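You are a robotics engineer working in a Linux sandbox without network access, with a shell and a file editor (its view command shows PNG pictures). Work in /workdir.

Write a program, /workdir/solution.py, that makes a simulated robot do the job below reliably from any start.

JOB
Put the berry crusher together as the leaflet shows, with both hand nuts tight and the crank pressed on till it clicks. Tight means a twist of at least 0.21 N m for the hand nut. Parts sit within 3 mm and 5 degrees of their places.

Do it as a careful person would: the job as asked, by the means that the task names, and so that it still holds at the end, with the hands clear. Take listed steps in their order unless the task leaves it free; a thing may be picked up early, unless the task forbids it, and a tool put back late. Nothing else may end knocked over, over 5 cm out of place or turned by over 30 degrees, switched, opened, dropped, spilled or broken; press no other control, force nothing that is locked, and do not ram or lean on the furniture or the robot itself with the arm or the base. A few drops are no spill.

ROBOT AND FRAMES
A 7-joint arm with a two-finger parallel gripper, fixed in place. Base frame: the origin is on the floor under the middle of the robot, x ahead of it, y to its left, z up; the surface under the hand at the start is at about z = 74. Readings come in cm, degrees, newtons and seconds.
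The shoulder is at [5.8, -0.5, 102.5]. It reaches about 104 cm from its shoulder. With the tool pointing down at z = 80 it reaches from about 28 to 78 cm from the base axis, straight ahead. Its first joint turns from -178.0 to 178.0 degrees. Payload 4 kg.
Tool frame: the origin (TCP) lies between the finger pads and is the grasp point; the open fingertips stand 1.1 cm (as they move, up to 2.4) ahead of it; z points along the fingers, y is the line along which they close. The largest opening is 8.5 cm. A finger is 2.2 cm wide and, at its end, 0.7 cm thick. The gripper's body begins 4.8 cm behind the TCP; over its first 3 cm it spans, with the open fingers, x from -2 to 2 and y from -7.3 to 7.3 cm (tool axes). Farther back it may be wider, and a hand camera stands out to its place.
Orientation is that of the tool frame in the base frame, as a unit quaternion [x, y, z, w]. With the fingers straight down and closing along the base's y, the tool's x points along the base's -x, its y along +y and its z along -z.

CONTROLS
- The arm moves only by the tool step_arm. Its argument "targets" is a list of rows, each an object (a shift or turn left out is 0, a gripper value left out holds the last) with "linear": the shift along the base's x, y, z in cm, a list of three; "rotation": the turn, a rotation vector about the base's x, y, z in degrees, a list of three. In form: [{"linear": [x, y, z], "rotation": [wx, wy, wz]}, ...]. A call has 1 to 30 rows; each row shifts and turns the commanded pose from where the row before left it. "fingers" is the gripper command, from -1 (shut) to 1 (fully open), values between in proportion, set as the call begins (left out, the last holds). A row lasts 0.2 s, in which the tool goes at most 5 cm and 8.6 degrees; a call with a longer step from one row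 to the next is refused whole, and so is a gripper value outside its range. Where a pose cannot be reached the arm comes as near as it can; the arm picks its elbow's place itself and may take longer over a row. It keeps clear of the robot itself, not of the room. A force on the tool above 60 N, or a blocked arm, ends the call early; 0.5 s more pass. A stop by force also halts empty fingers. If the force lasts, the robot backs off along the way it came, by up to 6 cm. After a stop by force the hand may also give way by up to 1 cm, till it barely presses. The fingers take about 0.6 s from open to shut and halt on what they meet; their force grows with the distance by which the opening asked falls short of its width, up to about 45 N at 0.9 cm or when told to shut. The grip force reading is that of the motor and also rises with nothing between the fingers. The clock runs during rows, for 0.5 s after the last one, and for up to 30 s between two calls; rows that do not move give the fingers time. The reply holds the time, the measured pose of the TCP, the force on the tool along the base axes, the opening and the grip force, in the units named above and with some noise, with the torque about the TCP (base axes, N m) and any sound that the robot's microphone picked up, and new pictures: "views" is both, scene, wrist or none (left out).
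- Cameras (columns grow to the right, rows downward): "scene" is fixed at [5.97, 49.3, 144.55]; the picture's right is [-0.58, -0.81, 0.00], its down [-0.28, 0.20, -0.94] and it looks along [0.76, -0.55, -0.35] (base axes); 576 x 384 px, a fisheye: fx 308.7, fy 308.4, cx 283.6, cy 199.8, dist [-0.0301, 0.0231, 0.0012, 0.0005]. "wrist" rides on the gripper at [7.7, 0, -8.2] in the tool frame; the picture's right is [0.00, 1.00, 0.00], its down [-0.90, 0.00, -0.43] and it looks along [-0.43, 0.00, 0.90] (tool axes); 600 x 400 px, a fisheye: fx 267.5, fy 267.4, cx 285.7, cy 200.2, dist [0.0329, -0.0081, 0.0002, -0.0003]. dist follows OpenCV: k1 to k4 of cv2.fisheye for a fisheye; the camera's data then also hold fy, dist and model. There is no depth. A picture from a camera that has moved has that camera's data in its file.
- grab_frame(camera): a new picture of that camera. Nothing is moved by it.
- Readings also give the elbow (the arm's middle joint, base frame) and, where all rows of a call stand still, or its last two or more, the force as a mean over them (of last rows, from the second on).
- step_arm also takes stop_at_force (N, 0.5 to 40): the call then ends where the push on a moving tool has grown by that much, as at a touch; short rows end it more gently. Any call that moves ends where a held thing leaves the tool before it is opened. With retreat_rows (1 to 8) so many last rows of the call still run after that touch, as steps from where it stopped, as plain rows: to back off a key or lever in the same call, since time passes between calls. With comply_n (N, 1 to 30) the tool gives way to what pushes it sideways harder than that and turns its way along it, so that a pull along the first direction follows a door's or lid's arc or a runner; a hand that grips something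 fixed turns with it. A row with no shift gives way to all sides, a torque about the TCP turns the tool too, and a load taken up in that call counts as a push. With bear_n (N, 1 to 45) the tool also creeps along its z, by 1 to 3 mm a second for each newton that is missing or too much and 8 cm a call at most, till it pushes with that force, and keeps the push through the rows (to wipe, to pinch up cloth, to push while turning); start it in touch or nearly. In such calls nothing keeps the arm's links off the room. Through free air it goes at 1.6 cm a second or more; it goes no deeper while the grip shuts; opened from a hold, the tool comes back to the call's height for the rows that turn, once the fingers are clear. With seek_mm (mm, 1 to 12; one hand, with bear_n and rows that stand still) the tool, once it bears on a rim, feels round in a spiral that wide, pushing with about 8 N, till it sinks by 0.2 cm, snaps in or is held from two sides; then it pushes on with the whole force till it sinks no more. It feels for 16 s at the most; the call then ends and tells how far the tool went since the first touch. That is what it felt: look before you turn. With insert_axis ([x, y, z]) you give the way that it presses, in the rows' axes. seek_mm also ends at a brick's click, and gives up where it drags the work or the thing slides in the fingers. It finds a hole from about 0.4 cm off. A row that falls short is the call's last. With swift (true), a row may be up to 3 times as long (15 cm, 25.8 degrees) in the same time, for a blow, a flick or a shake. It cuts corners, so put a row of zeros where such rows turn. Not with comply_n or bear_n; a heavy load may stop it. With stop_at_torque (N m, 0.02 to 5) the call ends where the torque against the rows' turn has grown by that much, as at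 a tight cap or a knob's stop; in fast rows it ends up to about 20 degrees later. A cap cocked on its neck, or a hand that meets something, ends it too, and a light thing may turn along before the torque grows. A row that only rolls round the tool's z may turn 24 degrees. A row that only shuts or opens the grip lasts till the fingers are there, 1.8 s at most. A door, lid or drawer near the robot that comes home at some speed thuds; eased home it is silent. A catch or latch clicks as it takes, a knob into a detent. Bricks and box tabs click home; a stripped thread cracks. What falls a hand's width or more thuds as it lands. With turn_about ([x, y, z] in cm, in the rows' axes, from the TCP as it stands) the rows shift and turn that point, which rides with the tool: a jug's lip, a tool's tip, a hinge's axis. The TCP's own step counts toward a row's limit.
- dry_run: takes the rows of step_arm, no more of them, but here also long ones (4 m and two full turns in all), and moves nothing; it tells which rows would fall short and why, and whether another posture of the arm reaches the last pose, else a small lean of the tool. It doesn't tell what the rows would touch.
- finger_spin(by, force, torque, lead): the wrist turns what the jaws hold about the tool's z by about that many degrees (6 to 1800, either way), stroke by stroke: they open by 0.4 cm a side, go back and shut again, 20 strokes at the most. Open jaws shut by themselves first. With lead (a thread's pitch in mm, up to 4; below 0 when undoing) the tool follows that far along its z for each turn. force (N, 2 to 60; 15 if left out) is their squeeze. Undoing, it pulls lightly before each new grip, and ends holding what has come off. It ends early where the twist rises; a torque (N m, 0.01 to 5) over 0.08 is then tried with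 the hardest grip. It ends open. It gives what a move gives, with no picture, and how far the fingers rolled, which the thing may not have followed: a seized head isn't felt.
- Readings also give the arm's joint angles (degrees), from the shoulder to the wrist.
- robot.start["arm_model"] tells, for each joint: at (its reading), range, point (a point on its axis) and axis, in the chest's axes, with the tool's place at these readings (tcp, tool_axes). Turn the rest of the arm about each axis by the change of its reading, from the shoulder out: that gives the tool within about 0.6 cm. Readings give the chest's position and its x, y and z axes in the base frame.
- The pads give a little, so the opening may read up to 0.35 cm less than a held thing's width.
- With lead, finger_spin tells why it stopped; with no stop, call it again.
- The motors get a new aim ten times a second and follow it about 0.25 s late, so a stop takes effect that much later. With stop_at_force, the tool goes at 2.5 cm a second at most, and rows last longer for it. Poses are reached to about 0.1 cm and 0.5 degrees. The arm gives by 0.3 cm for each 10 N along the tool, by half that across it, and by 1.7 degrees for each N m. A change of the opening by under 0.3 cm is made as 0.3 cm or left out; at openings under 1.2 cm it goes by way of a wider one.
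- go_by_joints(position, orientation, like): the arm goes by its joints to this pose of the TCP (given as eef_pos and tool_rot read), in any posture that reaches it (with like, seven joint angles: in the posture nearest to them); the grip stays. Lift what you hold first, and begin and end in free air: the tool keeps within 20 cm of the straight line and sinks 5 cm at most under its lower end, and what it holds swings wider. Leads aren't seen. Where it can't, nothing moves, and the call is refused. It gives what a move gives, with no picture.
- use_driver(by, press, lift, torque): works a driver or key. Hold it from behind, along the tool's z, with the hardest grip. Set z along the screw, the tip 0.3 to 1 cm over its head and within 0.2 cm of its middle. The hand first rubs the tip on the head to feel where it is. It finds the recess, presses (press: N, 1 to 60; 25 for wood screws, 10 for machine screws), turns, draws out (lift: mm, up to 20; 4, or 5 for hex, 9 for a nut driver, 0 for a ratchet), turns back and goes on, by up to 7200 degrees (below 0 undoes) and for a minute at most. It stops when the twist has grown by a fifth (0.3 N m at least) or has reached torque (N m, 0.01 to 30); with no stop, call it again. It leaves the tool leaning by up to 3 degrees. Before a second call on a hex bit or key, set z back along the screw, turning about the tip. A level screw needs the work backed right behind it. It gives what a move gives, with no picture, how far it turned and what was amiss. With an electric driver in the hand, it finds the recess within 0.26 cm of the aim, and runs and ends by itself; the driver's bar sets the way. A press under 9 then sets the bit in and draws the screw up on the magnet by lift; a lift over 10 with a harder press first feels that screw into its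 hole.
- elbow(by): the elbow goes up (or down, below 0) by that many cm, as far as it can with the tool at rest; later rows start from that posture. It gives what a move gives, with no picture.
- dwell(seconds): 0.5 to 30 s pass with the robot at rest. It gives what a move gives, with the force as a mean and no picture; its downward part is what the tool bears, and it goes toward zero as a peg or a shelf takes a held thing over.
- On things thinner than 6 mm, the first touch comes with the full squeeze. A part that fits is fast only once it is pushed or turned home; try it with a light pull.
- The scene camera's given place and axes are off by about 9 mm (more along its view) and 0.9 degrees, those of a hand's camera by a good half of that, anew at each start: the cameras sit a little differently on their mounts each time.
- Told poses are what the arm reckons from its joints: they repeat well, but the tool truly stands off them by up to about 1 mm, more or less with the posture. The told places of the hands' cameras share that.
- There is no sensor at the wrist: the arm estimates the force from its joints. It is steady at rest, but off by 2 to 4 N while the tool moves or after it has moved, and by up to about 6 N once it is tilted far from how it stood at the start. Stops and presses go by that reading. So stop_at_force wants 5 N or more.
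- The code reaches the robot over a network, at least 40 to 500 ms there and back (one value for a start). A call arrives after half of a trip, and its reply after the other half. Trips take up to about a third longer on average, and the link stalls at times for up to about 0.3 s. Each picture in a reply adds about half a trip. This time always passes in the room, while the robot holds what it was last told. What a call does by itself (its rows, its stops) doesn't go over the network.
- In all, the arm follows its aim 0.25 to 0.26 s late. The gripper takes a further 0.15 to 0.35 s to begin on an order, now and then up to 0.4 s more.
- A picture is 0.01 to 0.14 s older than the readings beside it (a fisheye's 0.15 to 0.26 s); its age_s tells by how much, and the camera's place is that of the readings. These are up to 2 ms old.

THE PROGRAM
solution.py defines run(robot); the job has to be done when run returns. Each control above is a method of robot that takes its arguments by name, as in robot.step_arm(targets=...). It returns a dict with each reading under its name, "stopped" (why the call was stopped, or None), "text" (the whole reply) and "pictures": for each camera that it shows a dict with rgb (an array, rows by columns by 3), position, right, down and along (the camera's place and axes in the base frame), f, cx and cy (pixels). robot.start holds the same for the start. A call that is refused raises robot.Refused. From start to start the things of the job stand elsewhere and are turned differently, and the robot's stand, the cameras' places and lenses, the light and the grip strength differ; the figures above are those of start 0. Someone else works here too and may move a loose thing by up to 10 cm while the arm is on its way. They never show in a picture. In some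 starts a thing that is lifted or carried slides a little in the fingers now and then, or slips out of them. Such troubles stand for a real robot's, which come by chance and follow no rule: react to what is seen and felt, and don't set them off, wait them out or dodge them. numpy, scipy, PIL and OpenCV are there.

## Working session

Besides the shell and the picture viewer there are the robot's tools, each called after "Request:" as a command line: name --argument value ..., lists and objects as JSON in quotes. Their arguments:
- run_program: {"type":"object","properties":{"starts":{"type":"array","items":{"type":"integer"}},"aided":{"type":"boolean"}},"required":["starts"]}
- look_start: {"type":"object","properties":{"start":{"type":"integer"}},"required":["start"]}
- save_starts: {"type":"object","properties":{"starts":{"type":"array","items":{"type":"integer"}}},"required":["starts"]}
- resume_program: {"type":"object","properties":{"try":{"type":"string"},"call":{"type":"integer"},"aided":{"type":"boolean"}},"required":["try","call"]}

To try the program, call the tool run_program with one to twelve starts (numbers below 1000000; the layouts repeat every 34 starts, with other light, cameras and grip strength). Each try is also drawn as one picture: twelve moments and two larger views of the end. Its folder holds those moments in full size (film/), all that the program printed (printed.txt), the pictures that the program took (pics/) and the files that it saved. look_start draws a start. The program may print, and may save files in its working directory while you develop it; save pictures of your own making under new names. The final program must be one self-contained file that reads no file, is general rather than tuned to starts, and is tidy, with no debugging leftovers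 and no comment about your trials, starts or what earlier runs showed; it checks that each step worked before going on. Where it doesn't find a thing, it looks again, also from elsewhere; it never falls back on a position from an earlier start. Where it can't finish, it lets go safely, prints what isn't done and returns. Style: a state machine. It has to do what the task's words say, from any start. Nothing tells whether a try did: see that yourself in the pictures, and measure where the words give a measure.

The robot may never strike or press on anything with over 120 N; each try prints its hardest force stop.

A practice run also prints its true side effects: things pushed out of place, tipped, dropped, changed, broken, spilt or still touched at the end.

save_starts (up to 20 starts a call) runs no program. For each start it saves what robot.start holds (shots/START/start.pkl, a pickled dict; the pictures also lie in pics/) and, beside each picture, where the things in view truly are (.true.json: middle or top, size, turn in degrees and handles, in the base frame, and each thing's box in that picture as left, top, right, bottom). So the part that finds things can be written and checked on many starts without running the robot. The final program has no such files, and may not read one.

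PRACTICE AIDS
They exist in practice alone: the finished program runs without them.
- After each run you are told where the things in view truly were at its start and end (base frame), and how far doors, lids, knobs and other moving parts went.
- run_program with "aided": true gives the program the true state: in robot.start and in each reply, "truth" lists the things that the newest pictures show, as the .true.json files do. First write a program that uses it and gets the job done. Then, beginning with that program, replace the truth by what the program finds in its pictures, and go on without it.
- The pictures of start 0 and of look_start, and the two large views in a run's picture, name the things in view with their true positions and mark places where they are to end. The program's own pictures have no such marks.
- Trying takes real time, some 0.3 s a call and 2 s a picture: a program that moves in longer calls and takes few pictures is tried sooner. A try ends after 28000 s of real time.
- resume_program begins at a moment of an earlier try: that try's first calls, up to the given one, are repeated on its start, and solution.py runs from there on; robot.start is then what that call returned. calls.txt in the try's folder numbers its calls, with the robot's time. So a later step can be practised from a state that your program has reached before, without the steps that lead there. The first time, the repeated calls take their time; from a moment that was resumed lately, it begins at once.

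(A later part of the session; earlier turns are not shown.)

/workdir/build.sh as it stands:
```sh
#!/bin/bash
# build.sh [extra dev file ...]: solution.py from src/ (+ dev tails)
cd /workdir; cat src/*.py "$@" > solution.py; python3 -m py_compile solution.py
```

```bash
cd /workdir && cat src/d_arm.py src/f_plan.py
```

```text
# ----------------------------------------------------------------------- arm

DOWN = np.diag([1.0, -1.0, -1.0])


def pointing_down(position, heading, pitch=0.0):
    """A tool pose with the camera toward heading; pitch swings the fingers away from the camera's side."""
    return pose(position, rot(Z * heading) @ rot(Y * pitch) @ DOWN)


class Kinematics:
    """The arm's joints, to tell beforehand which poses it reaches with its elbow up."""
    STRETCH, FOLD, BEND = 71.8, 28.5, (16, 110)

    def __init__(self, start):
        model = start['arm_model']
        chest = pose(start['chest position'], np.array(start['chest axes'], float).T)
        self.zero, self.limits = np.array(model['at']), np.array(model['range'])
        self.points, self.axes = apply(chest, model['point']), unit(np.array(model['axis']) @ chest[:3, :3].T)
        self.tool = chest @ pose(model['tcp'], Rotation.from_matrix(np.array(model['tool_axes']).T).as_matrix())
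        self.shoulder = np.array([*self.points[0, :2], self.points[1, 2]])
        self.hand_length = (self.tool[:3, 3] - self.points[5]) @ self.tool[:3, 2]
        self.upper_arm, self.forearm = (abs((self.points[k + 1] - self.points[k - 1]) @ self.axes[k]) for k in (2, 4))

    def forward(self, joints):
        turns = rot(self.axes * (joints - self.zero)[:, None])
        T, points, axes = np.eye(4), [], []
        for point, axis, turn in zip(self.points, self.axes, turns):
            points.append(apply(T, point))
            axes.append(T[:3, :3] @ axis)
            T = T @ pose(point - turn @ point, turn)
        T = T @ self.tool
        axes = np.array(axes)
        return T, np.hstack([np.radians(np.cross(axes, T[:3, 3] - np.array(points))), axes]).T

    def azimuth(self, position):
        return bearing_of(position - self.shoulder)

    def radius(self, position):
        return np.linalg.norm((position - self.shoulder)[:2])

    def wrist(self, T):
        return T[:3, 3] - self.hand_length * T[:3, 2]

    def is_easy(self, T):
        """Whether the arm is neither stretched nor folded at a pose, and its wrist neither straight nor at its end."""
        wrist = self.wrist(T) - self.shoulder
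        stretch = np.linalg.norm(wrist)
        if not self.FOLD < stretch < self.STRETCH:
            return False
        line = wrist / stretch
        below = unit(line * line[2] - Z)
        corner = math.acos((self.forearm ** 2 + stretch ** 2 - self.upper_arm ** 2) / (2 * self.forearm * stretch))
        along, under = line @ T[:3, 2], below @ T[:3, 2]
        bend = math.acos(np.clip(along * math.cos(corner) + under * math.sin(corner), -1, 1))
        return math.degrees(math.atan2(under, along) - corner) > self.BEND[0] and math.degrees(bend) < self.BEND[1]

    def joints(self, T):
        """The joint angles for a pose, or None where one would come near its end."""
        azimuth = self.azimuth(T[:3, 3])
        q = np.array([azimuth, 45, 0, 75, 0, 60, self.polar(T)[3]], float)
        free = [0, 1, 3, 4, 5, 6]
        for _ in range(25):
            now, slopes = self.forward(q)
            error = between(now, T)
            if np.abs(error).max() < 0.05:
                room = np.minimum(q - self.limits[:, 0], self.limits[:, 1] - q)
                return q if (room > [10, 10, 10, 5, 100, 5, 14]).all() and q[5] > 12 else None
            step = np.linalg.lstsq(slopes[:, free], error, rcond=None)[0]
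            q[free] += step * min(1.0, 25 / np.abs(step).max())
        return None

    def eased(self, T):
        """The pose, with the fingers swung outward or inward as far as it takes to make it an easy one."""
        axis = rot(Z * self.azimuth(T[:3, 3])) @ -Y
        leaned = (pose(T[:3, 3], rot(axis * s * lean) @ T[:3, :3]) for lean in np.arange(0, 50, 0.5) for s in SIGNS)
        return next(filter(self.is_easy, leaned), T)

    def polar(self, T):
        """A pose as radius, azimuth, height, roll against the outward direction, and swing from straight down."""
        p, azimuth = T[:3, 3], self.azimuth(T[:3, 3])
        swing = np.cross(-Z, T[:3, 2])
        swing = unit(swing) * math.degrees(math.acos(min(1.0, -T[2, 2])))
        heading = yaw_of(rot(-swing) @ T[:3, :3])
        return np.r_[self.radius(p), azimuth, p[2], wrap(heading - azimuth), (rot(-Z * azimuth) @ swing)[:2]]

    def _pose(self, polar):
        radius, azimuth, z, roll, *swing = polar
        outward = rot(Z * azimuth)
        position = np.r_[(self.shoulder + radius * outward[:, 0])[:2], z]
        return pose(position, outward @ rot([*swing, 0]) @ rot(Z * roll) @ DOWN)

    def route(self, start, roll, goal, height, inner=60.0):
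        """Poses that go up to a height, round the shoulder at no more than the inner radius, and down.
        roll is the last joint's angle at the start."""
        a, b = self.polar(start), self.polar(goal)
        a[3] = roll + wrap(a[3] - roll)
        top_a, top_b = a.copy(), b.copy()
        top_a[2], top_b[2] = max(a[2], height), max(b[2], height)
        in_a, in_b = top_a.copy(), top_b.copy()
        if abs(a[1] - b[1]) > 12 or abs(a[3] - b[3]) > 45:
            in_a[0], in_b[0] = min(a[0], inner), min(b[0], inner)
        corners, poses = [a, top_a, in_a, in_b, top_b, b], []
        for p, q in zip(corners, corners[1:]):
            change = np.abs(q - p)
            count = math.ceil(max(math.hypot(change[0], change[2], math.radians(change[1]) * max(p[0], q[0])) / 3.5,
                                  (change[1] + change[3]) / 7.5, change[4:].max() / 4) - 1e-3)
            poses += [self.eased(self._pose(p + (q - p) * (k + 1) / count)) for k in range(count)]
        return poses[:-1] + [goal]


class Blocked(Exception):
    """A move through free air met something or fell short."""


class Dropped(Exception):
    """The part has left the fingers."""


class Arm:
    """Moves and readings. The tool's pose is kept in line with the camera's told place."""

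    def __init__(self, robot):
        self.robot, self.kinematics = robot, Kinematics(robot.start)
        self.correction, self.heard, self.view, self.held_width = np.zeros(6), '', None, None
        self._note(robot.start, with_picture=False)
        self.rig = Rig(robot.start['pictures']['wrist'], self.tool)
        self.commanded = self.reading

    def _note(self, reply, with_picture=True):
        self.reply, self.width = reply, reply['width']
        self.reading = pose(reply['eef_pos'], Rotation.from_quat(reply['tool_rot']).as_matrix())
        self.heard += str(reply.get('heard', ''))
        if with_picture and 'wrist' in reply['pictures']:
            self.view = View(self.rig, reply['pictures']['wrist'], self.width)
            self.correction = between(self.reading, self.view.tool)
        return reply

    @property
    def tool(self):
        return nudged(self.reading, self.correction)

    @property
    def aim(self):
        return nudged(self.commanded, self.correction)

    def call(self, control, **arguments):
        """A control that moves the arm in its own way."""
        reply = self._note(getattr(self.robot, control)(**arguments))
        self.commanded = self.reading
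        return reply

    def follow(self, poses, pace=4.5, opening=None, look=False, **options):
        """Go through the poses, by at most pace cm a row. Gives the reason if the robot stopped."""
        rows, last = [], self.aim
        for T in poses:
            change = between(last, T)
            count = max(1, math.ceil(max(np.linalg.norm(change[:3]) / pace, np.linalg.norm(change[3:]) / 8.4) - 1e-6))
            rows += [{'linear': (change[:3] / count).tolist(), 'rotation': (change[3:] / count).tolist()}] * count
            last = T
        rows += [{}] * (2 * look if rows else 1)
        if opening is not None:
            options['fingers'] = float(np.clip(2 * opening / FULL_OPENING - 1, -1, 1))
        goal = nudged(last, -self.correction)
        for k in range(0, len(rows), 30):
            views = 'wrist' if look and k + 30 >= len(rows) else 'none'
            reply = self._note(self.robot.step_arm(targets=rows[k:k + 30], views=views, **options))
            why = reply['stopped'] or ('out of reach' if 'out of reach' in reply['text'] else None)
            if why:
                goal = self.reading
                break
        self.commanded = goal
        if self.held_width and self.width < 0.5 * self.held_width:
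            self.held_width = None
            raise Dropped
        return why

    def move(self, *poses, **options):
        """A move through free air. Gives the picture, if one is asked for."""
        why = self.follow(poses, **options)
        miss = between(self.commanded, self.reading)
        self.commanded = nudged(self.commanded, miss * (0.3 if np.linalg.norm(miss[:3]) < 0.25 else 1))
        distance, angle = apart(self.tool, poses[-1])
        if why:
            self.look()
        if distance > 1.0 or angle > 4:
            raise Blocked(why or 'the arm fell short')
        return self.view

    def go_by_joints(self, T):
        """Go to a pose in the usual posture, from whatever posture the arm is in."""
        self.call('go_by_joints', position=T[:3, 3].tolist(), like=self.kinematics.joints(T).tolist(),
                  orientation=Rotation.from_matrix(T[:3, :3]).as_quat().tolist())

    @property
    def is_cramped(self):
        """Whether the wrist has flipped or a joint has come to its end."""
        joints, limits = np.array(self.reply['joint angles']), self.kinematics.limits
        return joints[5] < 5 or min((joints - limits[:, 0]).min(), (limits[:, 1] - joints).min()) < 2

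    def travel(self, T, height, **options):
        """Go to a pose by way of a height."""
        if abs(self.reply['joint angles'][2]) > 25:
            self.call('elbow', by=15)
        return self.move(*self.kinematics.route(self.aim, self.reply['joint angles'][6], T, height), **options)

    def feel_in(self, way):
        """Bear on a rim and feel round for the hole."""
        self.call('step_arm', targets=[{}] * 3, bear_n=12, seek_mm=5, insert_axis=way.tolist())

    def look(self, opening=None):
        self.follow([], opening=opening, look=True)
        return self.view

    def open(self, opening):
        self.held_width = None
        self.follow([], opening=opening)


# ------------------------------------------------------------ grasp planning

# across: the part's axis along which the pads close; point: the middle of the pinch; depth: of the fingertips beyond
# it; final: the part can be fitted with this grip; round_: the pinch may be rolled about the part's own axis;
# cost: grows as a grip gets slighter, as it must be where there is little room.
Grip = collections.namedtuple('Grip', 'across point depth width opening final round_ cost', defaults=(False, False, 0))

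GRIPS = {
    'bearing': (Grip(X, (0, 0, 2.3), 1.1, 2.0, 3.8, True), Grip(X, (0, 0, 1.1), 1.1, 2.0, 3.8),
                Grip(Y, (0, 0, 2.0), 1.0, 3.1, 4.8), Grip(Z, (0, 0, 1.71), 1.0, 3.4, 5.0),
                Grip(Z, (0, 0, 1.71), -0.6, 3.4, 4.4, cost=300),
                *(Grip(X, (0, y, z), 0.3, 2.0, 3.0, cost=300) for y in (-1.1, 1.1) for z in (0.6, 2.8))),
    'board': (Grip(X, (0, 0, 4.5), 1.0, 0.45, 2.2, True), Grip(Z, (0, 0, 2.775), 1.0, 5.55, 7.0),
              *(Grip(X, (0, y, z), 1.0, 0.45, 2.2) for y, z in ((0, 1.05), (3.8, 2.775), (-3.8, 2.775)))),
    'idle roller': (Grip(X, (0, 0, 0), 0.5, 4.38, 5.8, True, True),),
    'drive roller': (Grip(X, (0, 0, 0), 0.5, 4.38, 5.8, True, True),),
    'keeper': (Grip(X, (0, 0, 1.45), 0.42, 1.8, 3.4, True),
               *(Grip(Z, (0, y, 0.95), 1.0, 1.9, 3.4) for y in (-2.37, 2.37)),
               Grip(Z, (0, 0, 1.35), 0.6, 1.1, 2.6, cost=150),
               *(Grip(X, (0, y, 1.35), 0.3, 1.8, 2.8, cost=300) for y in (-3.4, 3.4))),
    'nut': (Grip(X, (0.09, 0, 2.0), 0.8, 2.57, 4.2, True), Grip(Y, (0.3, 0, 2.0), 0.8, 2.62, 4.2),
            Grip(Z, (0, 0, 1.3), 0.6, 2.6, 4.0, cost=150)),
    'hopper': (Grip(Y, (0, 0, 5.9), 1.2, 7.6, FULL_OPENING, True),),
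    'crank': (*(Grip(X, (0, -0.1 - out, 0), 0.42, 2.6, 4.2 - 0.4 * out, True, True, 70 * out)
                for out in (0, 0.6, 1.2, 1.5, 1.7, 1.9)), Grip(Z, (0, 0.85, 0), 0.42, 2.6, 3.8, True, True),
              Grip(Y, (0, 0, 0), 0.6, 2.8, 4.2), Grip(Y, (0, -1.02, -3.1), 0.6, 0.75, 2.2),
              Grip(X, (0, -1.02, -3.1), 0.6, 1.47, 3.0),
              *(Grip(across, (0, -4.2, -5.7), 0.7, 2.0, 3.4, False, True, 30) for across in (X, Z))),
    'cradle': tuple(Grip(Y, (0, y, 2.9), 0.7, 1.2, 3.2, True) for y in (-5.4, 5.4))}

# place: the part's pose in the frame's axes; way: the direction in which it goes in;
# entry: how far before its place it can first touch; short: how far before its place the fingers must let go.
Step = collections.namedtuple('Step', 'name place entry short way', defaults=(0.0, -Z))

STEPS = (
    *(Step('bearing', pose((sx * NOTCH_X, sy * WALL_Y, NOTCH_FLOOR), 90), 3.3) for sx, sy in CORNERS),
    *(Step('board', pose((sx * GROOVE_X, 0, GROOVE_FLOOR)), 5.55) for sx in SIGNS),
    Step('idle roller', pose((NOTCH_X, 0, SHAFT_Z)), 3.8, 2.1),
    Step('drive roller', pose((-NOTCH_X, 0, SHAFT_Z)), 3.8, 2.1),
    *(Step('keeper', pose((0, sy * WALL_Y, 10.3), 90), 2.2) for sy in SIGNS),
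    *(Step('nut', pose((0, sy * WALL_Y, 12.2)), 1.2) for sy in SIGNS),
    Step('hopper', pose((0, 0, WALL_TOP)), 3.1),
    Step('crank', pose((-NOTCH_X, -9.75, SHAFT_Z)), 1.8, way=Y))

# tool: its pose in the part's axes; aligned: that pose once the pads have squared the part up.
Pinch = collections.namedtuple('Pinch', 'grip tool aligned cost final')

# pick: the tool's pose on the table; in_hand: the part's pose in the tool frame; goal: where the part is to go.
Plan = collections.namedtuple('Plan', 'thing grip pick in_hand goal final')


def lean_of(tool):
    return 180 - tilt_of(tool)


@functools.lru_cache(maxsize=None)
def pinches(name):
    """All ways to pinch a part."""
    found, spins = [], range(0, 360, 72 if name == 'nut' else 360)
    for grip in GRIPS[name]:
        ahead = -X if grip.across[2] else -Z
        rolls = (0, 10, -10, 20, -20, 30, -30) if grip.round_ else (0, 7, -7, 14, -14) if grip.width < 5 else (0,)
        for side, pitch, roll in itertools.product(SIGNS, range(-180, 180, 6), rolls):
            square = np.array([np.cross(side * grip.across, ahead), side * grip.across, ahead]).T
            tool, aligned = (backed(pose(grip.point, R), R[:, 2], fingertip(grip.width) - grip.depth) for R in (
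                square @ rot(X * r) @ rot(-Y * pitch) for r in (roll, roll * (grip.round_ and name == 'crank'))))
            askew = 0 if grip.round_ else abs(roll)
            final = grip.final and (grip.round_ or name == 'board' or (not askew and -27 < pitch < 15))
            cost = grip.cost + 3 * askew + 0.5 * max(0, pitch) * final
            found += [Pinch(grip, pose(turn=spin) @ tool, pose(turn=spin) @ aligned, cost, final) for spin in spins]
    return found


def fits_round(thing, pinch):
    """Whether nothing but the pads' faces touches the thing."""
    return thing.model.depth(apply(pinch.aligned, hand_points(round(pinch.grip.width + 0.5, 1)))).min() > 0.05


def table_gap(tool, width):
    """The height of the hand's lowest point, for a pose given over the table's top."""
    return (hand_points(round(width, 1)) @ tool[2, :3]).min() + tool[2, 3]


class Planner:
    """Chooses grasps that the arm reaches and that keep the hand clear of everything else."""
    RELEASE, TABLE_GAP, MOST_LEAN = 0.8, 0.12, 56

    def __init__(self, kinematics, scene):
        self.kinematics, self.scene = kinematics, scene

    @property
    def table(self):
        return pose(self.scene.frame.pose[2, 3] * Z)

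    def clearance(self, tool, width, *but):
        """The gap between the hand and the nearest thing."""
        points, gap = apply(tool, hand_points(round(width, 1))), np.inf
        for model, T in self.scene.others(*but):
            local = apply(inv(T), points)
            local = local[np.linalg.norm(local - model.centre, axis=1) < model.radius + 2.5]
            if len(local):
                gap = min(gap, model.depth(local).min())
        return gap

    def reaches(self, *poses):
        return (all(map(self.kinematics.is_easy, poses)) and self.kinematics.joints(poses[0]) is not None
                and self.scene.is_between_ends(self.kinematics.wrist(poses[0])))

    def can_pick(self, thing, grip, tool, least=0.1):
        """Gives the gap that is left round the hand, or 0 where it is under the least or the arm doesn't reach."""
        near, gap = backed(tool, tool[:3, 2], 6), np.inf
        if not all(map(self.kinematics.is_easy, (tool, backed(tool, -Z, 4), near))):
            return 0.0
        for T in (tool, backed(tool, tool[:3, 2], 2.5), near, backed(near, -Z, 3.5), backed(near, -Z, 7)):
            gap = min(gap, self.clearance(T, grip.opening, thing))
            if gap < least:
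                return 0.0
        return gap if self.reaches(tool) else 0.0

    def can_visit(self, tool, width):
        return self.reaches(tool) and all(self.clearance(backed(tool, -Z, up), width) > 2 for up in (0, 3, 6, 9))

    def can_fit(self, thing, step, grip, in_hand, goal):
        way = self.scene.frame.pose[:3, :3] @ step.way
        tool = backed(goal @ inv(in_hand), way, step.short)
        if lean_of(tool) > (1 if thing.name == 'nut' else 33):
            return False
        hover = backed(tool, way, step.entry - step.short + 0.6)
        return self.reaches(tool, hover) and all(
            self.clearance(T, min(FULL_OPENING, grip.width + self.RELEASE), thing) > -0.02 for T in (tool, hover))

    def goals(self, thing, step):
        """The part's place, in each of the ways round that fit. The crank can also go on with its arm swung aside."""
        turns = [Z * angle for angle in range(0, 360, 18 if thing.name == 'nut' else thing.period)]
        turns += [Y * s * swing for swing in (30, 60, 90) for s in SIGNS if thing.name == 'crank']
        return [self.scene.frame.pose @ step.place @ pose(turn=rot(turn)) for turn in turns]

    def twist(self, tool):
        """How far the last joint stands from its middle."""
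        return abs(self.kinematics.polar(tool)[3])

    def awkwardness(self, step, goal, tool):
        if step.name == 'crank':
            wanted = self.scene.frame.pose @ pointing_down((0, 0, 0), -90, 12)
            return 1.5 * apart(wanted, pose(turn=tool[:3, :3]))[1] + 20 * (tilt_of(goal) > 5)
        return lean_of(tool) + 0.1 * self.twist(tool)

    def off_table(self, pinch, *rests):
        """The pinch, shifted to keep the hand off the table with the part at rest in these poses; or None."""
        for rest, at_pick in zip(rests, (True, False)):
            tool = rest @ (pinch.tool if at_pick else pinch.aligned)
            if lean_of(tool) > self.MOST_LEAN:
                return None
            lift = max(0.0, self.TABLE_GAP - min(table_gap(tool, w) for w in (pinch.grip.width, pinch.grip.opening)))
            if lift > (1.2 if not pinch.final or lean_of(tool) > 33 else 0.2):
                return None
            shift = pose(lift * rest[2, :3])
            pinch = pinch._replace(tool=shift @ pinch.tool, aligned=shift @ pinch.aligned, cost=pinch.cost + 10 * lift)
        return pinch

    def options(self, thing, rest, step, most_turns):
        """Ways to take a part from a pose of rest to its place or a stance: (cost, pinch, goal), the best first."""
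        goals, detour, found = self.goals(thing, step) if step else (), 160 if thing.holder else 60, []
        for pinch in pinches(thing.name):
            if rest[2, :3] @ pinch.tool[:3, 2] > -0.5:
                continue
            for stance in thing.stances:
                level = abs(stance.pose[2, :3] @ pinch.aligned[:3, 1]) < 0.25
                both = level and stance.turns <= most_turns and self.off_table(pinch, rest, stance.pose)
                if both:
                    leans = lean_of(rest @ both.tool), lean_of(stance.pose @ both.aligned)
                    found.append((detour + 150 * stance.turns + both.cost + max(leans), both, stance))
            pinch = goals and pinch.final and self.off_table(pinch, rest)
            for goal in (g for g in goals if pinch and g[2, :3] @ pinch.aligned[:3, 2] < -0.83):
                cost = pinch.cost + lean_of(rest @ pinch.tool) + self.awkwardness(step, goal, goal @ pinch.aligned)
                found.append((cost, pinch, goal))
        return sorted(found, key=lambda option: option[0])

    def plan(self, thing, step=None, clear_of=None):
        """The best grasp with which the part can be fitted, or else set down where it is better to take."""
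        gaps, searches, best = {}, collections.Counter(), (np.inf, None)
        for cost, pinch, goal in self.options(thing, inv(self.table) @ thing.pose, step, thing.turns):
            if cost >= best[0]:
                break
            tool, in_hand, final = thing.pose @ pinch.tool, inv(pinch.aligned), not isinstance(goal, Stance)
            if id(pinch) not in gaps:
                gaps[id(pinch)] = fits_round(thing, pinch) and self.can_pick(thing, pinch.grip, tool)
            cost += 40 * max(0.0, 0.7 - gaps[id(pinch)]) + 0.03 * self.twist(tool)
            if not gaps[id(pinch)] or cost >= best[0] or searches[id(goal)] >= 4:
                continue
            if not final:
                searches[id(goal)] += 1
                goal = self.spot_for(thing, pinch.grip, in_hand, goal, step, clear_of)
            if goal is not None and (not final or self.can_fit(thing, step, pinch.grip, in_hand, goal)):
                best = (cost, Plan(thing, pinch.grip, tool, in_hand, goal, final))
        return best

    def best_plan(self, things, step):
        """The best grasp of one of several like parts, those on their place's side of the frame first; or None."""
        def rated(thing):
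            cost, plan = self.plan(thing, step)
            return cost + 25 * (apply(inv(self.scene.frame.pose), thing.middle)[1] * step.place[1, 3] < 0), plan

        return min(map(rated, things), key=lambda option: option[0], default=(0, None))[1]

    def clearing(self, part):
        """A grasp that takes the nearest loose part away from one that can't be got at; or None."""
        def gap(other):
            return other.model.depth(apply(inv(other.pose) @ part.pose, part.model.probe)).min()

        neighbours = [t for t in self.scene.loose() if t in self.scene.parts and t is not part and gap(t) < 3]
        return next(filter(None, (self.plan(t, clear_of=part)[1] for t in sorted(neighbours, key=gap))), None)

    def is_in_the_way(self, holder, step):
        """Whether a step's part would meet a holder on its way in."""
        points = self.scene.named(step.name)[0].model.face_points
        path = [self.scene.frame.pose @ backed(step.place, step.way, d) for d in np.linspace(0, step.entry + 0.45, 4)]
        return holder.pose is not None and any(
            holder.model.depth(apply(inv(holder.pose) @ T, points)).min() < 0.3 for T in path)

    def shifting(self, thing, goal):
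        """A grasp with which a thing can be moved to a goal nearby without lifting it; or None."""
        def cost(pinch):
            camera_over_frame = (thing.pose @ pinch.tool)[:3, 0] @ unit(self.scene.frame.middle - thing.middle) > 0.5
            return pinch.cost + max(lean_of(T @ pinch.tool) for T in (thing.pose, goal)) + 30 * camera_over_frame

        for pinch in sorted((p for p in pinches(thing.name) if p.final), key=cost)[:200]:
            if fits_round(thing, pinch) and all(self.can_pick(thing, pinch.grip, T @ pinch.tool, 0.3)
                                                for T in (thing.pose, goal)):
                return Plan(thing, pinch.grip, thing.pose @ pinch.tool, inv(pinch.aligned), goal, False)
        return None

    def sliding(self, holder, wanted, clear_of=None):
        """A grasp that slides a holder over the table, as near to a wanted pose as there is room; or None."""
        room, footprint = self.scene.room(holder, clear_of), apply(wanted, holder.model.points[::4])
        free = [s for s in level_grid(9, 0.25) if self.scene.on_map(room, footprint + s).min() > 0.6]
        return self.shifting(holder, backed(wanted, min(free, key=np.linalg.norm), -1)) if free else None

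    def spot_for(self, thing, grip, in_hand, stance, step, clear_of=None):
        """A pose on bare table, in easy reach, at which a part can be set down in this stance and taken anew."""
        scene, room = self.scene, self.scene.room(thing, clear_of)
        onward = list({id(p): p for _, p, _ in self.options(thing, stance.pose, step, stance.turns - 1)}.values())[:6]
        half = np.ptp(apply(stance.pose, thing.model.vertices)[:, :2], axis=0) / 2
        radius = np.linalg.norm((scene.cells - self.kinematics.shoulder)[..., :2], axis=2)
        inland = cv2.distanceTransform(scene.top.astype(np.uint8), cv2.DIST_L2, 5) * scene.CELL
        cost = np.linalg.norm(scene.cells - thing.middle, axis=2)
        cost -= 6 * np.minimum(room, half.max() + 4) + 3 * np.minimum(inland, 12)
        cost[(room < half.min() + 1.5) | (radius < 36) | (radius > (76 if clear_of else 68))] = np.inf
        second_best = None
        while np.isfinite(cost.min()):
            spot = scene.cells[np.unravel_index(cost.argmin(), cost.shape)]
            goals = [pose(spot, self.kinematics.azimuth(spot) + yaw) @ stance.pose for yaw in range(0, 360, 20)]
            for goal in sorted(goals, key=lambda g: self.strain(g @ inv(in_hand))):
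                if scene.on_map(room, apply(goal, thing.model.vertices)).min() >= 1.5 \
                        and self.can_pick(thing, grip, goal @ inv(in_hand), 0.5):
                    if not onward or any(self.can_pick(thing, p.grip, goal @ p.tool, 0.7) for p in onward):
                        return goal
                    if second_best is None and (stance.turns != thing.turns or not stance.turns):
                        second_best = goal
            cost[np.linalg.norm(scene.cells - spot, axis=2) < 4] = np.inf
        return second_best

    def strain(self, tool):
        """How far a pose is from the easy ones, with the fingers down or outward and the wrist untwisted."""
        outward = rot(Z * self.kinematics.azimuth(tool[:3, 3])) @ X
        return self.twist(tool) - 300 * (tool[:3, 2] @ outward)

    def resting_place(self, thing, grip, in_hand, step):
        """Where a part can be set down as it lies in the hand, upright if that can be; or None."""
        for stance in thing.stances:
            tool = stance.pose @ inv(in_hand)
            if lean_of(tool) < self.MOST_LEAN and table_gap(tool, grip.width) > -0.5:
                goal = self.spot_for(thing, grip, in_hand, stance, step)
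                if goal is not None:
                    return goal
        return None
```

```bash
cd /workdir && cat dev/lg; ls runs | tail -12; dev/lg 043_start364 0 400 | cut -c1-200 | head -150
```

```text
#!/bin/bash
# lg RUN FROM TO: log between calls, condensed
python3 - "$@" <<'P'
import sys,re,glob
run=sys.argv[1]; a=int(sys.argv[2]) if len(sys.argv)>2 else 0; b=int(sys.argv[3]) if len(sys.argv)>3 else 10**6
n=0
for l in open(glob.glob(f'/workdir/runs/{run}/log.txt')[0]):
    l=l.rstrip(); m=re.search(r'#(\d+)',l)
    if m: n=int(m.group(1))
    if not a<=n<=b: continue
    if re.match(r'> (carry|release|verify|grasp|inspect|align|insert|tool_hovering|tool_at_mouth) ',l): continue
    if re.search(r"'fingers': (-?0\.\d+|1.0)\} .*\|\s*$",l) or re.search(r"stop_at_force': 10\} .*\|\s*$",l): continue
    l=l.replace("'views': 'none', ",'').replace("'views': 'wrist', ",'').replace('step_arm ','').replace("'",'').replace('stop_at_force','saf').replace('the force on the tool chan','force')
    print(re.sub(r' +',' ',l)[:330])
P
041_start309
041_start310
041_start315
042_start310
043_start357
043_start358
043_start359
043_start360
043_start361
043_start362
043_start363
043_start364
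> find_frame #0 t=0 bearing
> calibrate_camera #2 t=9 bearing
 frame [53.9 6.92 73.98] -0.06 mount [-0.31 0.48 -0.05] [-0. 0.5 0.4]
> survey #7 t=25 bearing
 missing [] leaflet True
> choose #16 t=48 bearing
 at [35.63 16.6 75.7 ] final True lean 0/0 cpu 2.2
 q 0.91 [35.59 16.74 75.7 ] 87.6
 #21 {fingers: -1.0} 1 z 77.61 F [0.6, 0.08, -0.05] Tz -0.1 w 1.98 g 36.0 |
 gripped [-0.06 -0. -0.04] [-0. 0. -0.] w 1.98 [0.82 0.88 0.82]
 hold slid False [-0. -0. -0.] [-0. 0. 0.] [0.85 0.9 0.82] was 0.85
 frame_here [-0.03 0.06 0.02] [-0. 0. 0.] off [-0.02 -0.03 0. ] [-0.2 0.1 -0.2]
 #25 {saf: 16} 14 z 85.38 F [-4.6, 1.3, 5.8] Tz 0.03 w 1.98 g 35.8 |
 left -0.06 off [-0.06 0.02 0.06] [-0.2 -0.1 -0.2]
 seated 0.84 [ 0.03 0.04 -0. ] [0.4 0.2 0.3] proud 0.74 at 0.9
> tick_off #27 t=83 bearing
> choose #27 t=83 bearing
 at [48.96 -6.16 75.67] final True lean 0/0 cpu 1.3
 q 0.89 [48.96 -6.03 75.67] 64.8
 #32 {fingers: -1.0} 1 z 77.62 F [0.4, -0.58, 0.78] Tz 0.0 w 1.98 g 36.2 |
 gripped [-0.08 0. 0. ] [ 0. 0. -0.] w 1.98 [0.86 0.88 0.82]
 hold slid True [ 0. 0. -0.43] [ 0. -0. 0.] [0.81 0.91 0.8 ] was 0.58
 frame_here [-0.07 0.06 -0.02] [-0. -0. -0.] off [-0.03 0.05 0. ] [ 0.2 0.1 -0.2]
 #36 {saf: 16} 14 z 85.83 F [-2.4, 1.2, 5.7] Tz -0.09 w 1.98 g 35.9 |
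 left -0.05 off [-0.05 0.01 0.05] [ 0.1 -0.2 -0.2]
 seated 0.81 [ 0.06 0.04 -0. ] [0.1 0.1 0.2] proud 0.74 at 0.6
> tick_off #38 t=107 bearing
> choose #38 t=107 bearing
 at [33.78 4.77 75.69] final True lean 6/6 cpu 1.2
 q 0.86 [33.84 4.8 75.69] 55.6
 #43 {fingers: -1.0} 1 z 77.64 F [-0.42, -0.5, 1.32] Tz 0.03 w 1.98 g 35.7 |
 gripped [ 0.06 -0. 0.03] [-0. 0. -0.1] w 1.98 [0.85 0.95 0.79]
 hold slid False [ 0. -0. -0.] [ 0. -0. 0.] [0.9 0.87 0.79] was 0.90
 frame_here [-0.03 0.05 -0. ] [-0. 0. 0.] off [0.06 0.04 0. ] [-0.4 0.1 0.1]
 #49 {saf: 16} 14 z 85.43 F [-5.0, 0.8, 4.4] Tz 0.05 w 1.98 g 36.2 |
 left -0.03 off [-0.02 0. 0.03] [ 0. -0. 0.1]
 seated 0.82 [-0.03 -0.03 -0. ] [-0.1 -0.1 -0.2] proud 0.73 at 0.6
> tick_off #51 t=141 bearing
> choose #51 t=141 bearing
 at [39.42 9.27 75.69] final False up [ 0. -0. 1.] -> [0. 0. 1.] at [44.88 -7.07 73.96] lean 0/0 cpu 0.4
 q 0.89 [39.43 9.41 75.69] 110.1
 #56 {fingers: -1.0} 1 z 77.40 F [0.03, 0.08, -0.14] Tz -0.14 w 3.14 g 35.8 |
 gripped [-0.04 0. 0.03] [ 0. -0. -0.] w 3.14 [0.91 0.94 0.78]
 hold slid False [-0. 0. -0.] [-0. -0. -0.] [0.91 0.9 0.78] was 0.91
> set_down #59 t=161 bearing
 #60 {saf: 7} 8 z 77.42 F [-0.7, 1.3, 1.3] Tz -0.12 w 3.14 g 35.1 | stopped in row 8: forceg
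 left 0.05 off [ 0.07 0.03 -0.05] [ 0.1 -0.1 -0.1]
> choose #62 t=166 bearing
 at [44.88 -7.07 75.67] final True lean 0/0 cpu 0.2
 q 0.87 [45.08 -7.11 75.67] 169.9
 #67 {fingers: -1.0} 1 z 77.61 F [-0.6, 0.54, 0.98] Tz -0.04 w 1.98 g 35.9 |
 gripped [-0.06 0. -0.03] [ 0. 0. -0.1] w 1.98 [0.85 0.94 0.82]
 hold slid False [-0. 0. 0.] [0. 0. 0.] [0.82 0.85 0.82] was 0.82
 frame_here [-0.04 0.06 -0.03] [-0. 0. 0.1] off [-0.04 -0.02 0.05] [ 0. -0.1 -0.1]
 #71 {saf: 16} 14 z 85.39 F [-3.7, -0.1, 7.1] Tz -0.02 w 1.98 g 36.3 |
 left 0.00 off [-0.07 0. -0. ] [ 0. -0.1 -0.1]
 seated 0.81 [-0.06 -0.04 0. ] [-0. -0.1 0.2] proud 0.69 at 0.6
> tick_off #73 t=192 bearing
> choose #73 t=192 board
 at [43.08 48.57 77.6 ] final True lean 0/0 cpu 0.7
 q 0.87 [42.99 48.64 77.6 ] 118.1
 #78 {fingers: -1.0} 1 z 80.80 F [-1.36, 0.57, 1.04] Tz 0.02 w 0.48 g 32.7 |
 gripped [-0.02 0.02 0.01] [ 0. 0. -0.1] w 0.48 [1. 0.36 0.54]
 #80 {views: wrist} 29 z 95.95 F [-0.5, 0.6, 0.2] Tz -0.15 w 0.0 g 26.2 | stopped in row 22: the held thing left the to heard: thud
 raised Dropped()
> dropped #80 t=211 board
> look_for #81 t=212 board
 found (array([59.5 , 21.65, 74.22]), array([ 1., 0., -0.]), 145) last [58.77 15.57 92.76] cpu 3.4
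> examine #83 t=221 board
 found (array([59.54, 21.65, 74.2 ]), array([1., 0., 0.]), -43) last [58.77 15.57 92.76] cpu 14.4
> choose #86 t=241 board
 at [41.01 52.47 77.6 ] final True lean 0/0 cpu 0.3
 q 0.88 [40.96 52.54 77.6 ] 118.2
 #92 {fingers: -1.0} 1 z 80.79 F [0.34, 0.14, 0.37] Tz 0.03 w 0.48 g 32.7 |
 gripped [-0.03 0.02 0.01] [ 0. -0. -0.1] w 0.48 [0.96 0.37 0.54]
 hold slid True [-0.01 -0. -0.01] [-0. 0. -0.] [0.97 0.66 0.69] was 0.87
 frame_here [-0.03 0.01 -0.01] [ 0. -0. -0.] off [0. 0.01 0.03] [-0. 0.1 0.2]
 #96 {saf: 16} 22 z 85.59 F [-1.5, 0.0, 5.7] Tz 0.04 w 0.48 g 32.8 |
 left -0.01 off [-0.05 -0. 0.01] [-0. 0.1 0.2]
 seated 0.84 [-0.03 0.03 -0. ] [ 0.2 0.2 -0.1] proud 0.90 at 1.2
> tick_off #99 t=289 board
> choose #99 t=289 board
 at [59.54 21.65 74.2 ] final False up [1. 0. 0.] -> [1. 0. 0.] at [56.01 23.9 74.23] lean 0/0 cpu 0.2
 q 0.97 [59.43 21.63 74.2 ] 171.6
 #104 {fingers: -1.0} 1 z 76.08 F [-0.29, 1.05, 0.62] Tz 0.0 w 5.57 g 35.8 |
 gripped [-0.03 0.01 -0.03] [0. 0. 0.2] w 5.57 [0.72 1. 0.9 ]
 hold slid False [-0. -0. 0.] [0. 0. 0.] [0.64 0.98 0.9 ] was 0.64
> set_down #107 t=310 board
 #108 {saf: 7} 8 z 76.07 F [-1.6, 1.0, 5.0] Tz -0.01 w 5.57 g 35.1 |
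 left -0.07 off [-0.06 -0.05 0.07] [-0.1 0.1 0.1]
> choose #110 t=315 board
 at [57.91 25.92 74.23] final False up [1. 0. 0.] -> [ 0. -1. 0.] at [42.83 -6.7 79.13] lean 42/48 cpu 2.6
 q 0.98 [58.06 25.76 74.23] 112.5
 #115 {fingers: -1.0} 1 z 76.21 F [-2.07, -0.09, 3.57] Tz -0.04 w 5.57 g 35.9 |
 gripped [-0.13 0.02 0.17] [ 0.1 0. -0.1] w 5.57 [0.95 0.92 0.91]
 hold slid False [-0. 0. -0.] [-0. 0. -0.] [0.82 0.81 0.91] was 0.82
> set_down #120 t=341 board
 #121 {saf: 7} 8 z 79.93 F [-0.5, 0.6, 1.4] Tz -0.05 w 5.57 g 35.5 | stopped in row 8: forceg
 left 0.17 off [-0.1 -0.06 -0.15] [ 0.1 -0.3 0. ]
> choose #123 t=346 board
 at [44.88 -8.57 79.13] final False up [ 0. -1. 0.] -> [0. 0. 1.] at [ 44.88 -10.07 73.96] lean 42/48 cpu 0.5
> look_for #124 t=351 board
 found (array([44.76, -8.8 , 79.13]), array([-0., 1., 0.]), 48) last [44.88 -8.57 79.13] cpu 3.4
> examine #126 t=359 board
 found (array([44.78, -8.7 , 79.15]), array([ 0., -1., 0.]), 48) last [44.88 -8.57 79.13] cpu 10.2
> choose #129 t=378 board
 at [44.78 -8.7 79.15] final False up [ 0. -1. 0.] -> [ 0. -1. 0.] at [ 45.25 -11.32 79.13] lean 0/0 cpu 0.8
 q 0.71 [44.72 -8.62 79.15] 47.5
 #134 {fingers: -1.0} 1 z 80.56 F [-0.89, 0.18, 1.09] Tz 0.0 w 0.48 g 33.1 |
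 gripped [-0.01 0.02 -0.07] [-0.1 -0. 0.2] w 0.48 [0.92 0.15 0.51]
 hold slid False [ 0. -0. 0.] [ 0. -0. 0.] [0.9 0.63 0.51] was 0.90
> set_down #137 t=407 board
 #138 {saf: 7} 8 z 80.58 F [-0.4, 0.6, 2.1] Tz -0.05 w 0.48 g 32.9 | stopped in row 8: forceg
 left 0.07 off [ 0.06 -0.02 -0.07] [ 0.1 0.1 -0.1]
> choose #140 t=412 board
 at [44.88 -8.57 79.13] final False up [ 0. -1. 0.] -> [0. 0. 1.] at [ 44.88 -10.07 73.96] lean 48/42 cpu 0.5
> look_for #142 t=421 board
 found (array([ 43.05, -27.58, 76.71]), array([ 0., -0., 1.]), 1) last [44.88 -8.57 79.13] cpu 12.6
> examine #144 t=431 board
 found None last [44.88 -8.57 79.13] cpu 8.8
> look_for #149 t=465 board
 found (array([44.91, -8.78, 79.13]), array([ 0., 1., -0.]), -172) last [44.88 -8.57 79.13] cpu 2.2
> examine #153 t=488 board
 found (array([44.91, -8.79, 79.15]), array([ 0., -1., 0.]), 8) last [44.88 -8.57 79.13] cpu 9.4
> choose #156 t=504 board
 at [44.91 -8.79 79.15] final False up [ 0. -1. 0.] -> [0. 0. 1.] at [ 44.88 -10.07 73.96] lean 48/42 cpu 0.3
 q 0.64 [44.93 -8.61 79.15] 7.7
 #162 {fingers: -1.0} 1 z 83.85 F [-0.87, 0.16, 1.39] Tz 0.09 w 0.48 g 33.0 |
 gripped [ 0.13 -0.02 -0.03] [ 0. -0. -0.] w 0.48 [0.81 0. 0.87]
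 hold slid True [ 0.01 -0.01 -0.55] [0. 0. 0.] [0.88 0.99 0.86] was 0.68
> set_down #166 t=535 board
 #167 {saf: 7} 8 z 78.14 F [-1.3, 0.2, 5.7] Tz -0.17 w 0.48 g 32.8 |
 left -0.10 off [-0.02 0.03 0.12] [ 0.2 0.2 -0.2]
> choose #169 t=540 board
 at [ 44.88 -10.07 76.73] final True lean 0/0 cpu 0.2
 q 0.82 [ 44.74 -10.35 76.73] -34.3
 #174 {fingers: -1.0} 1 z 79.89 F [0.43, 1.92, 1.84] Tz -0.09 w 0.48 g 32.9 |
 gripped [-0.05 -0.02 -0.01] [ 0. -0. 0.1] w 0.48 [0.8 0.42 0.69]
 #176 {views: wrist} 13 z 93.81 F [-1.5, 0.4, -0.8] Tz -0.1 w 0.0 g 28.8 | stopped in row 4: the held thing left the too
 raised Dropped()
> dropped #176 t=554 board
> look_for #177 t=556 board
 found (array([ 45.57, -11.99, 74.18]), array([ 1., -0., 0.]), 163) last [ 44.7 -10.32 90.66] cpu 8.9
> examine #185 t=577 board
 found (array([ 45.63, -11.82, 74.2 ]), array([-1., -0., 0.]), -56) last [ 44.7 -10.32 90.66] cpu 11.3
> choose #188 t=603 board
 at [ 45.63 -11.82 74.2 ] final False up [-1. -0. 0.] -> [ 0. -1. 0.] at [ 43. -12.44 79.12] lean 42/48 cpu 0.2
 q 0.97 [ 45.59 -11.79 74.2 ] 82.6
 #194 {fingers: -1.0} 1 z 76.20 F [-1.05, 1.24, 4.3] Tz -0.1 w 5.57 g 36.1 |
 gripped [-0.08 -0.01 0.18] [ 0.1 0. -0.1] w 5.57 [0.97 0.99 0.9 ]
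```

```bash
cd /workdir && rm -rf /tmp/src_final1 && cp -r src /tmp/src_final1 && ./build.sh && wc -l solution.py && awk 'length>120' solution.py | wc -l && grep -nE "open\(|print\(|pickle|truth|/workdir|import " solution.py; python3 -m pyflakes solution.py 2>&1 | head
```

```text
2152 solution.py
0
1:import collections
2:import contextlib
3:import functools
4:import itertools
5:import math
6:import weakref
8:import cv2
9:import numpy as np
10:from scipy.ndimage import gaussian_filter
11:from scipy.spatial import ConvexHull
12:from scipy.spatial.transform import Rotation
946:    def open(self, opening):
1901:        self.arm.open(self.plan.grip.opening)
1928:        self.arm.open(FULL_OPENING / 2)
2072:        arm.open(min(FULL_OPENING, max(arm.width, self.plan.grip.width + Planner.RELEASE)))
2141:            self.arm.open(max(self.arm.width, min(FULL_OPENING, self.arm.width + 1)))
2146:            print(f'Stopped: {self.trouble}. Not fitted:', ', '.join(step.name for step in self.to_do))
2148:            print('The berry crusher is put together.')
python3.13: No module named pyflakes
```

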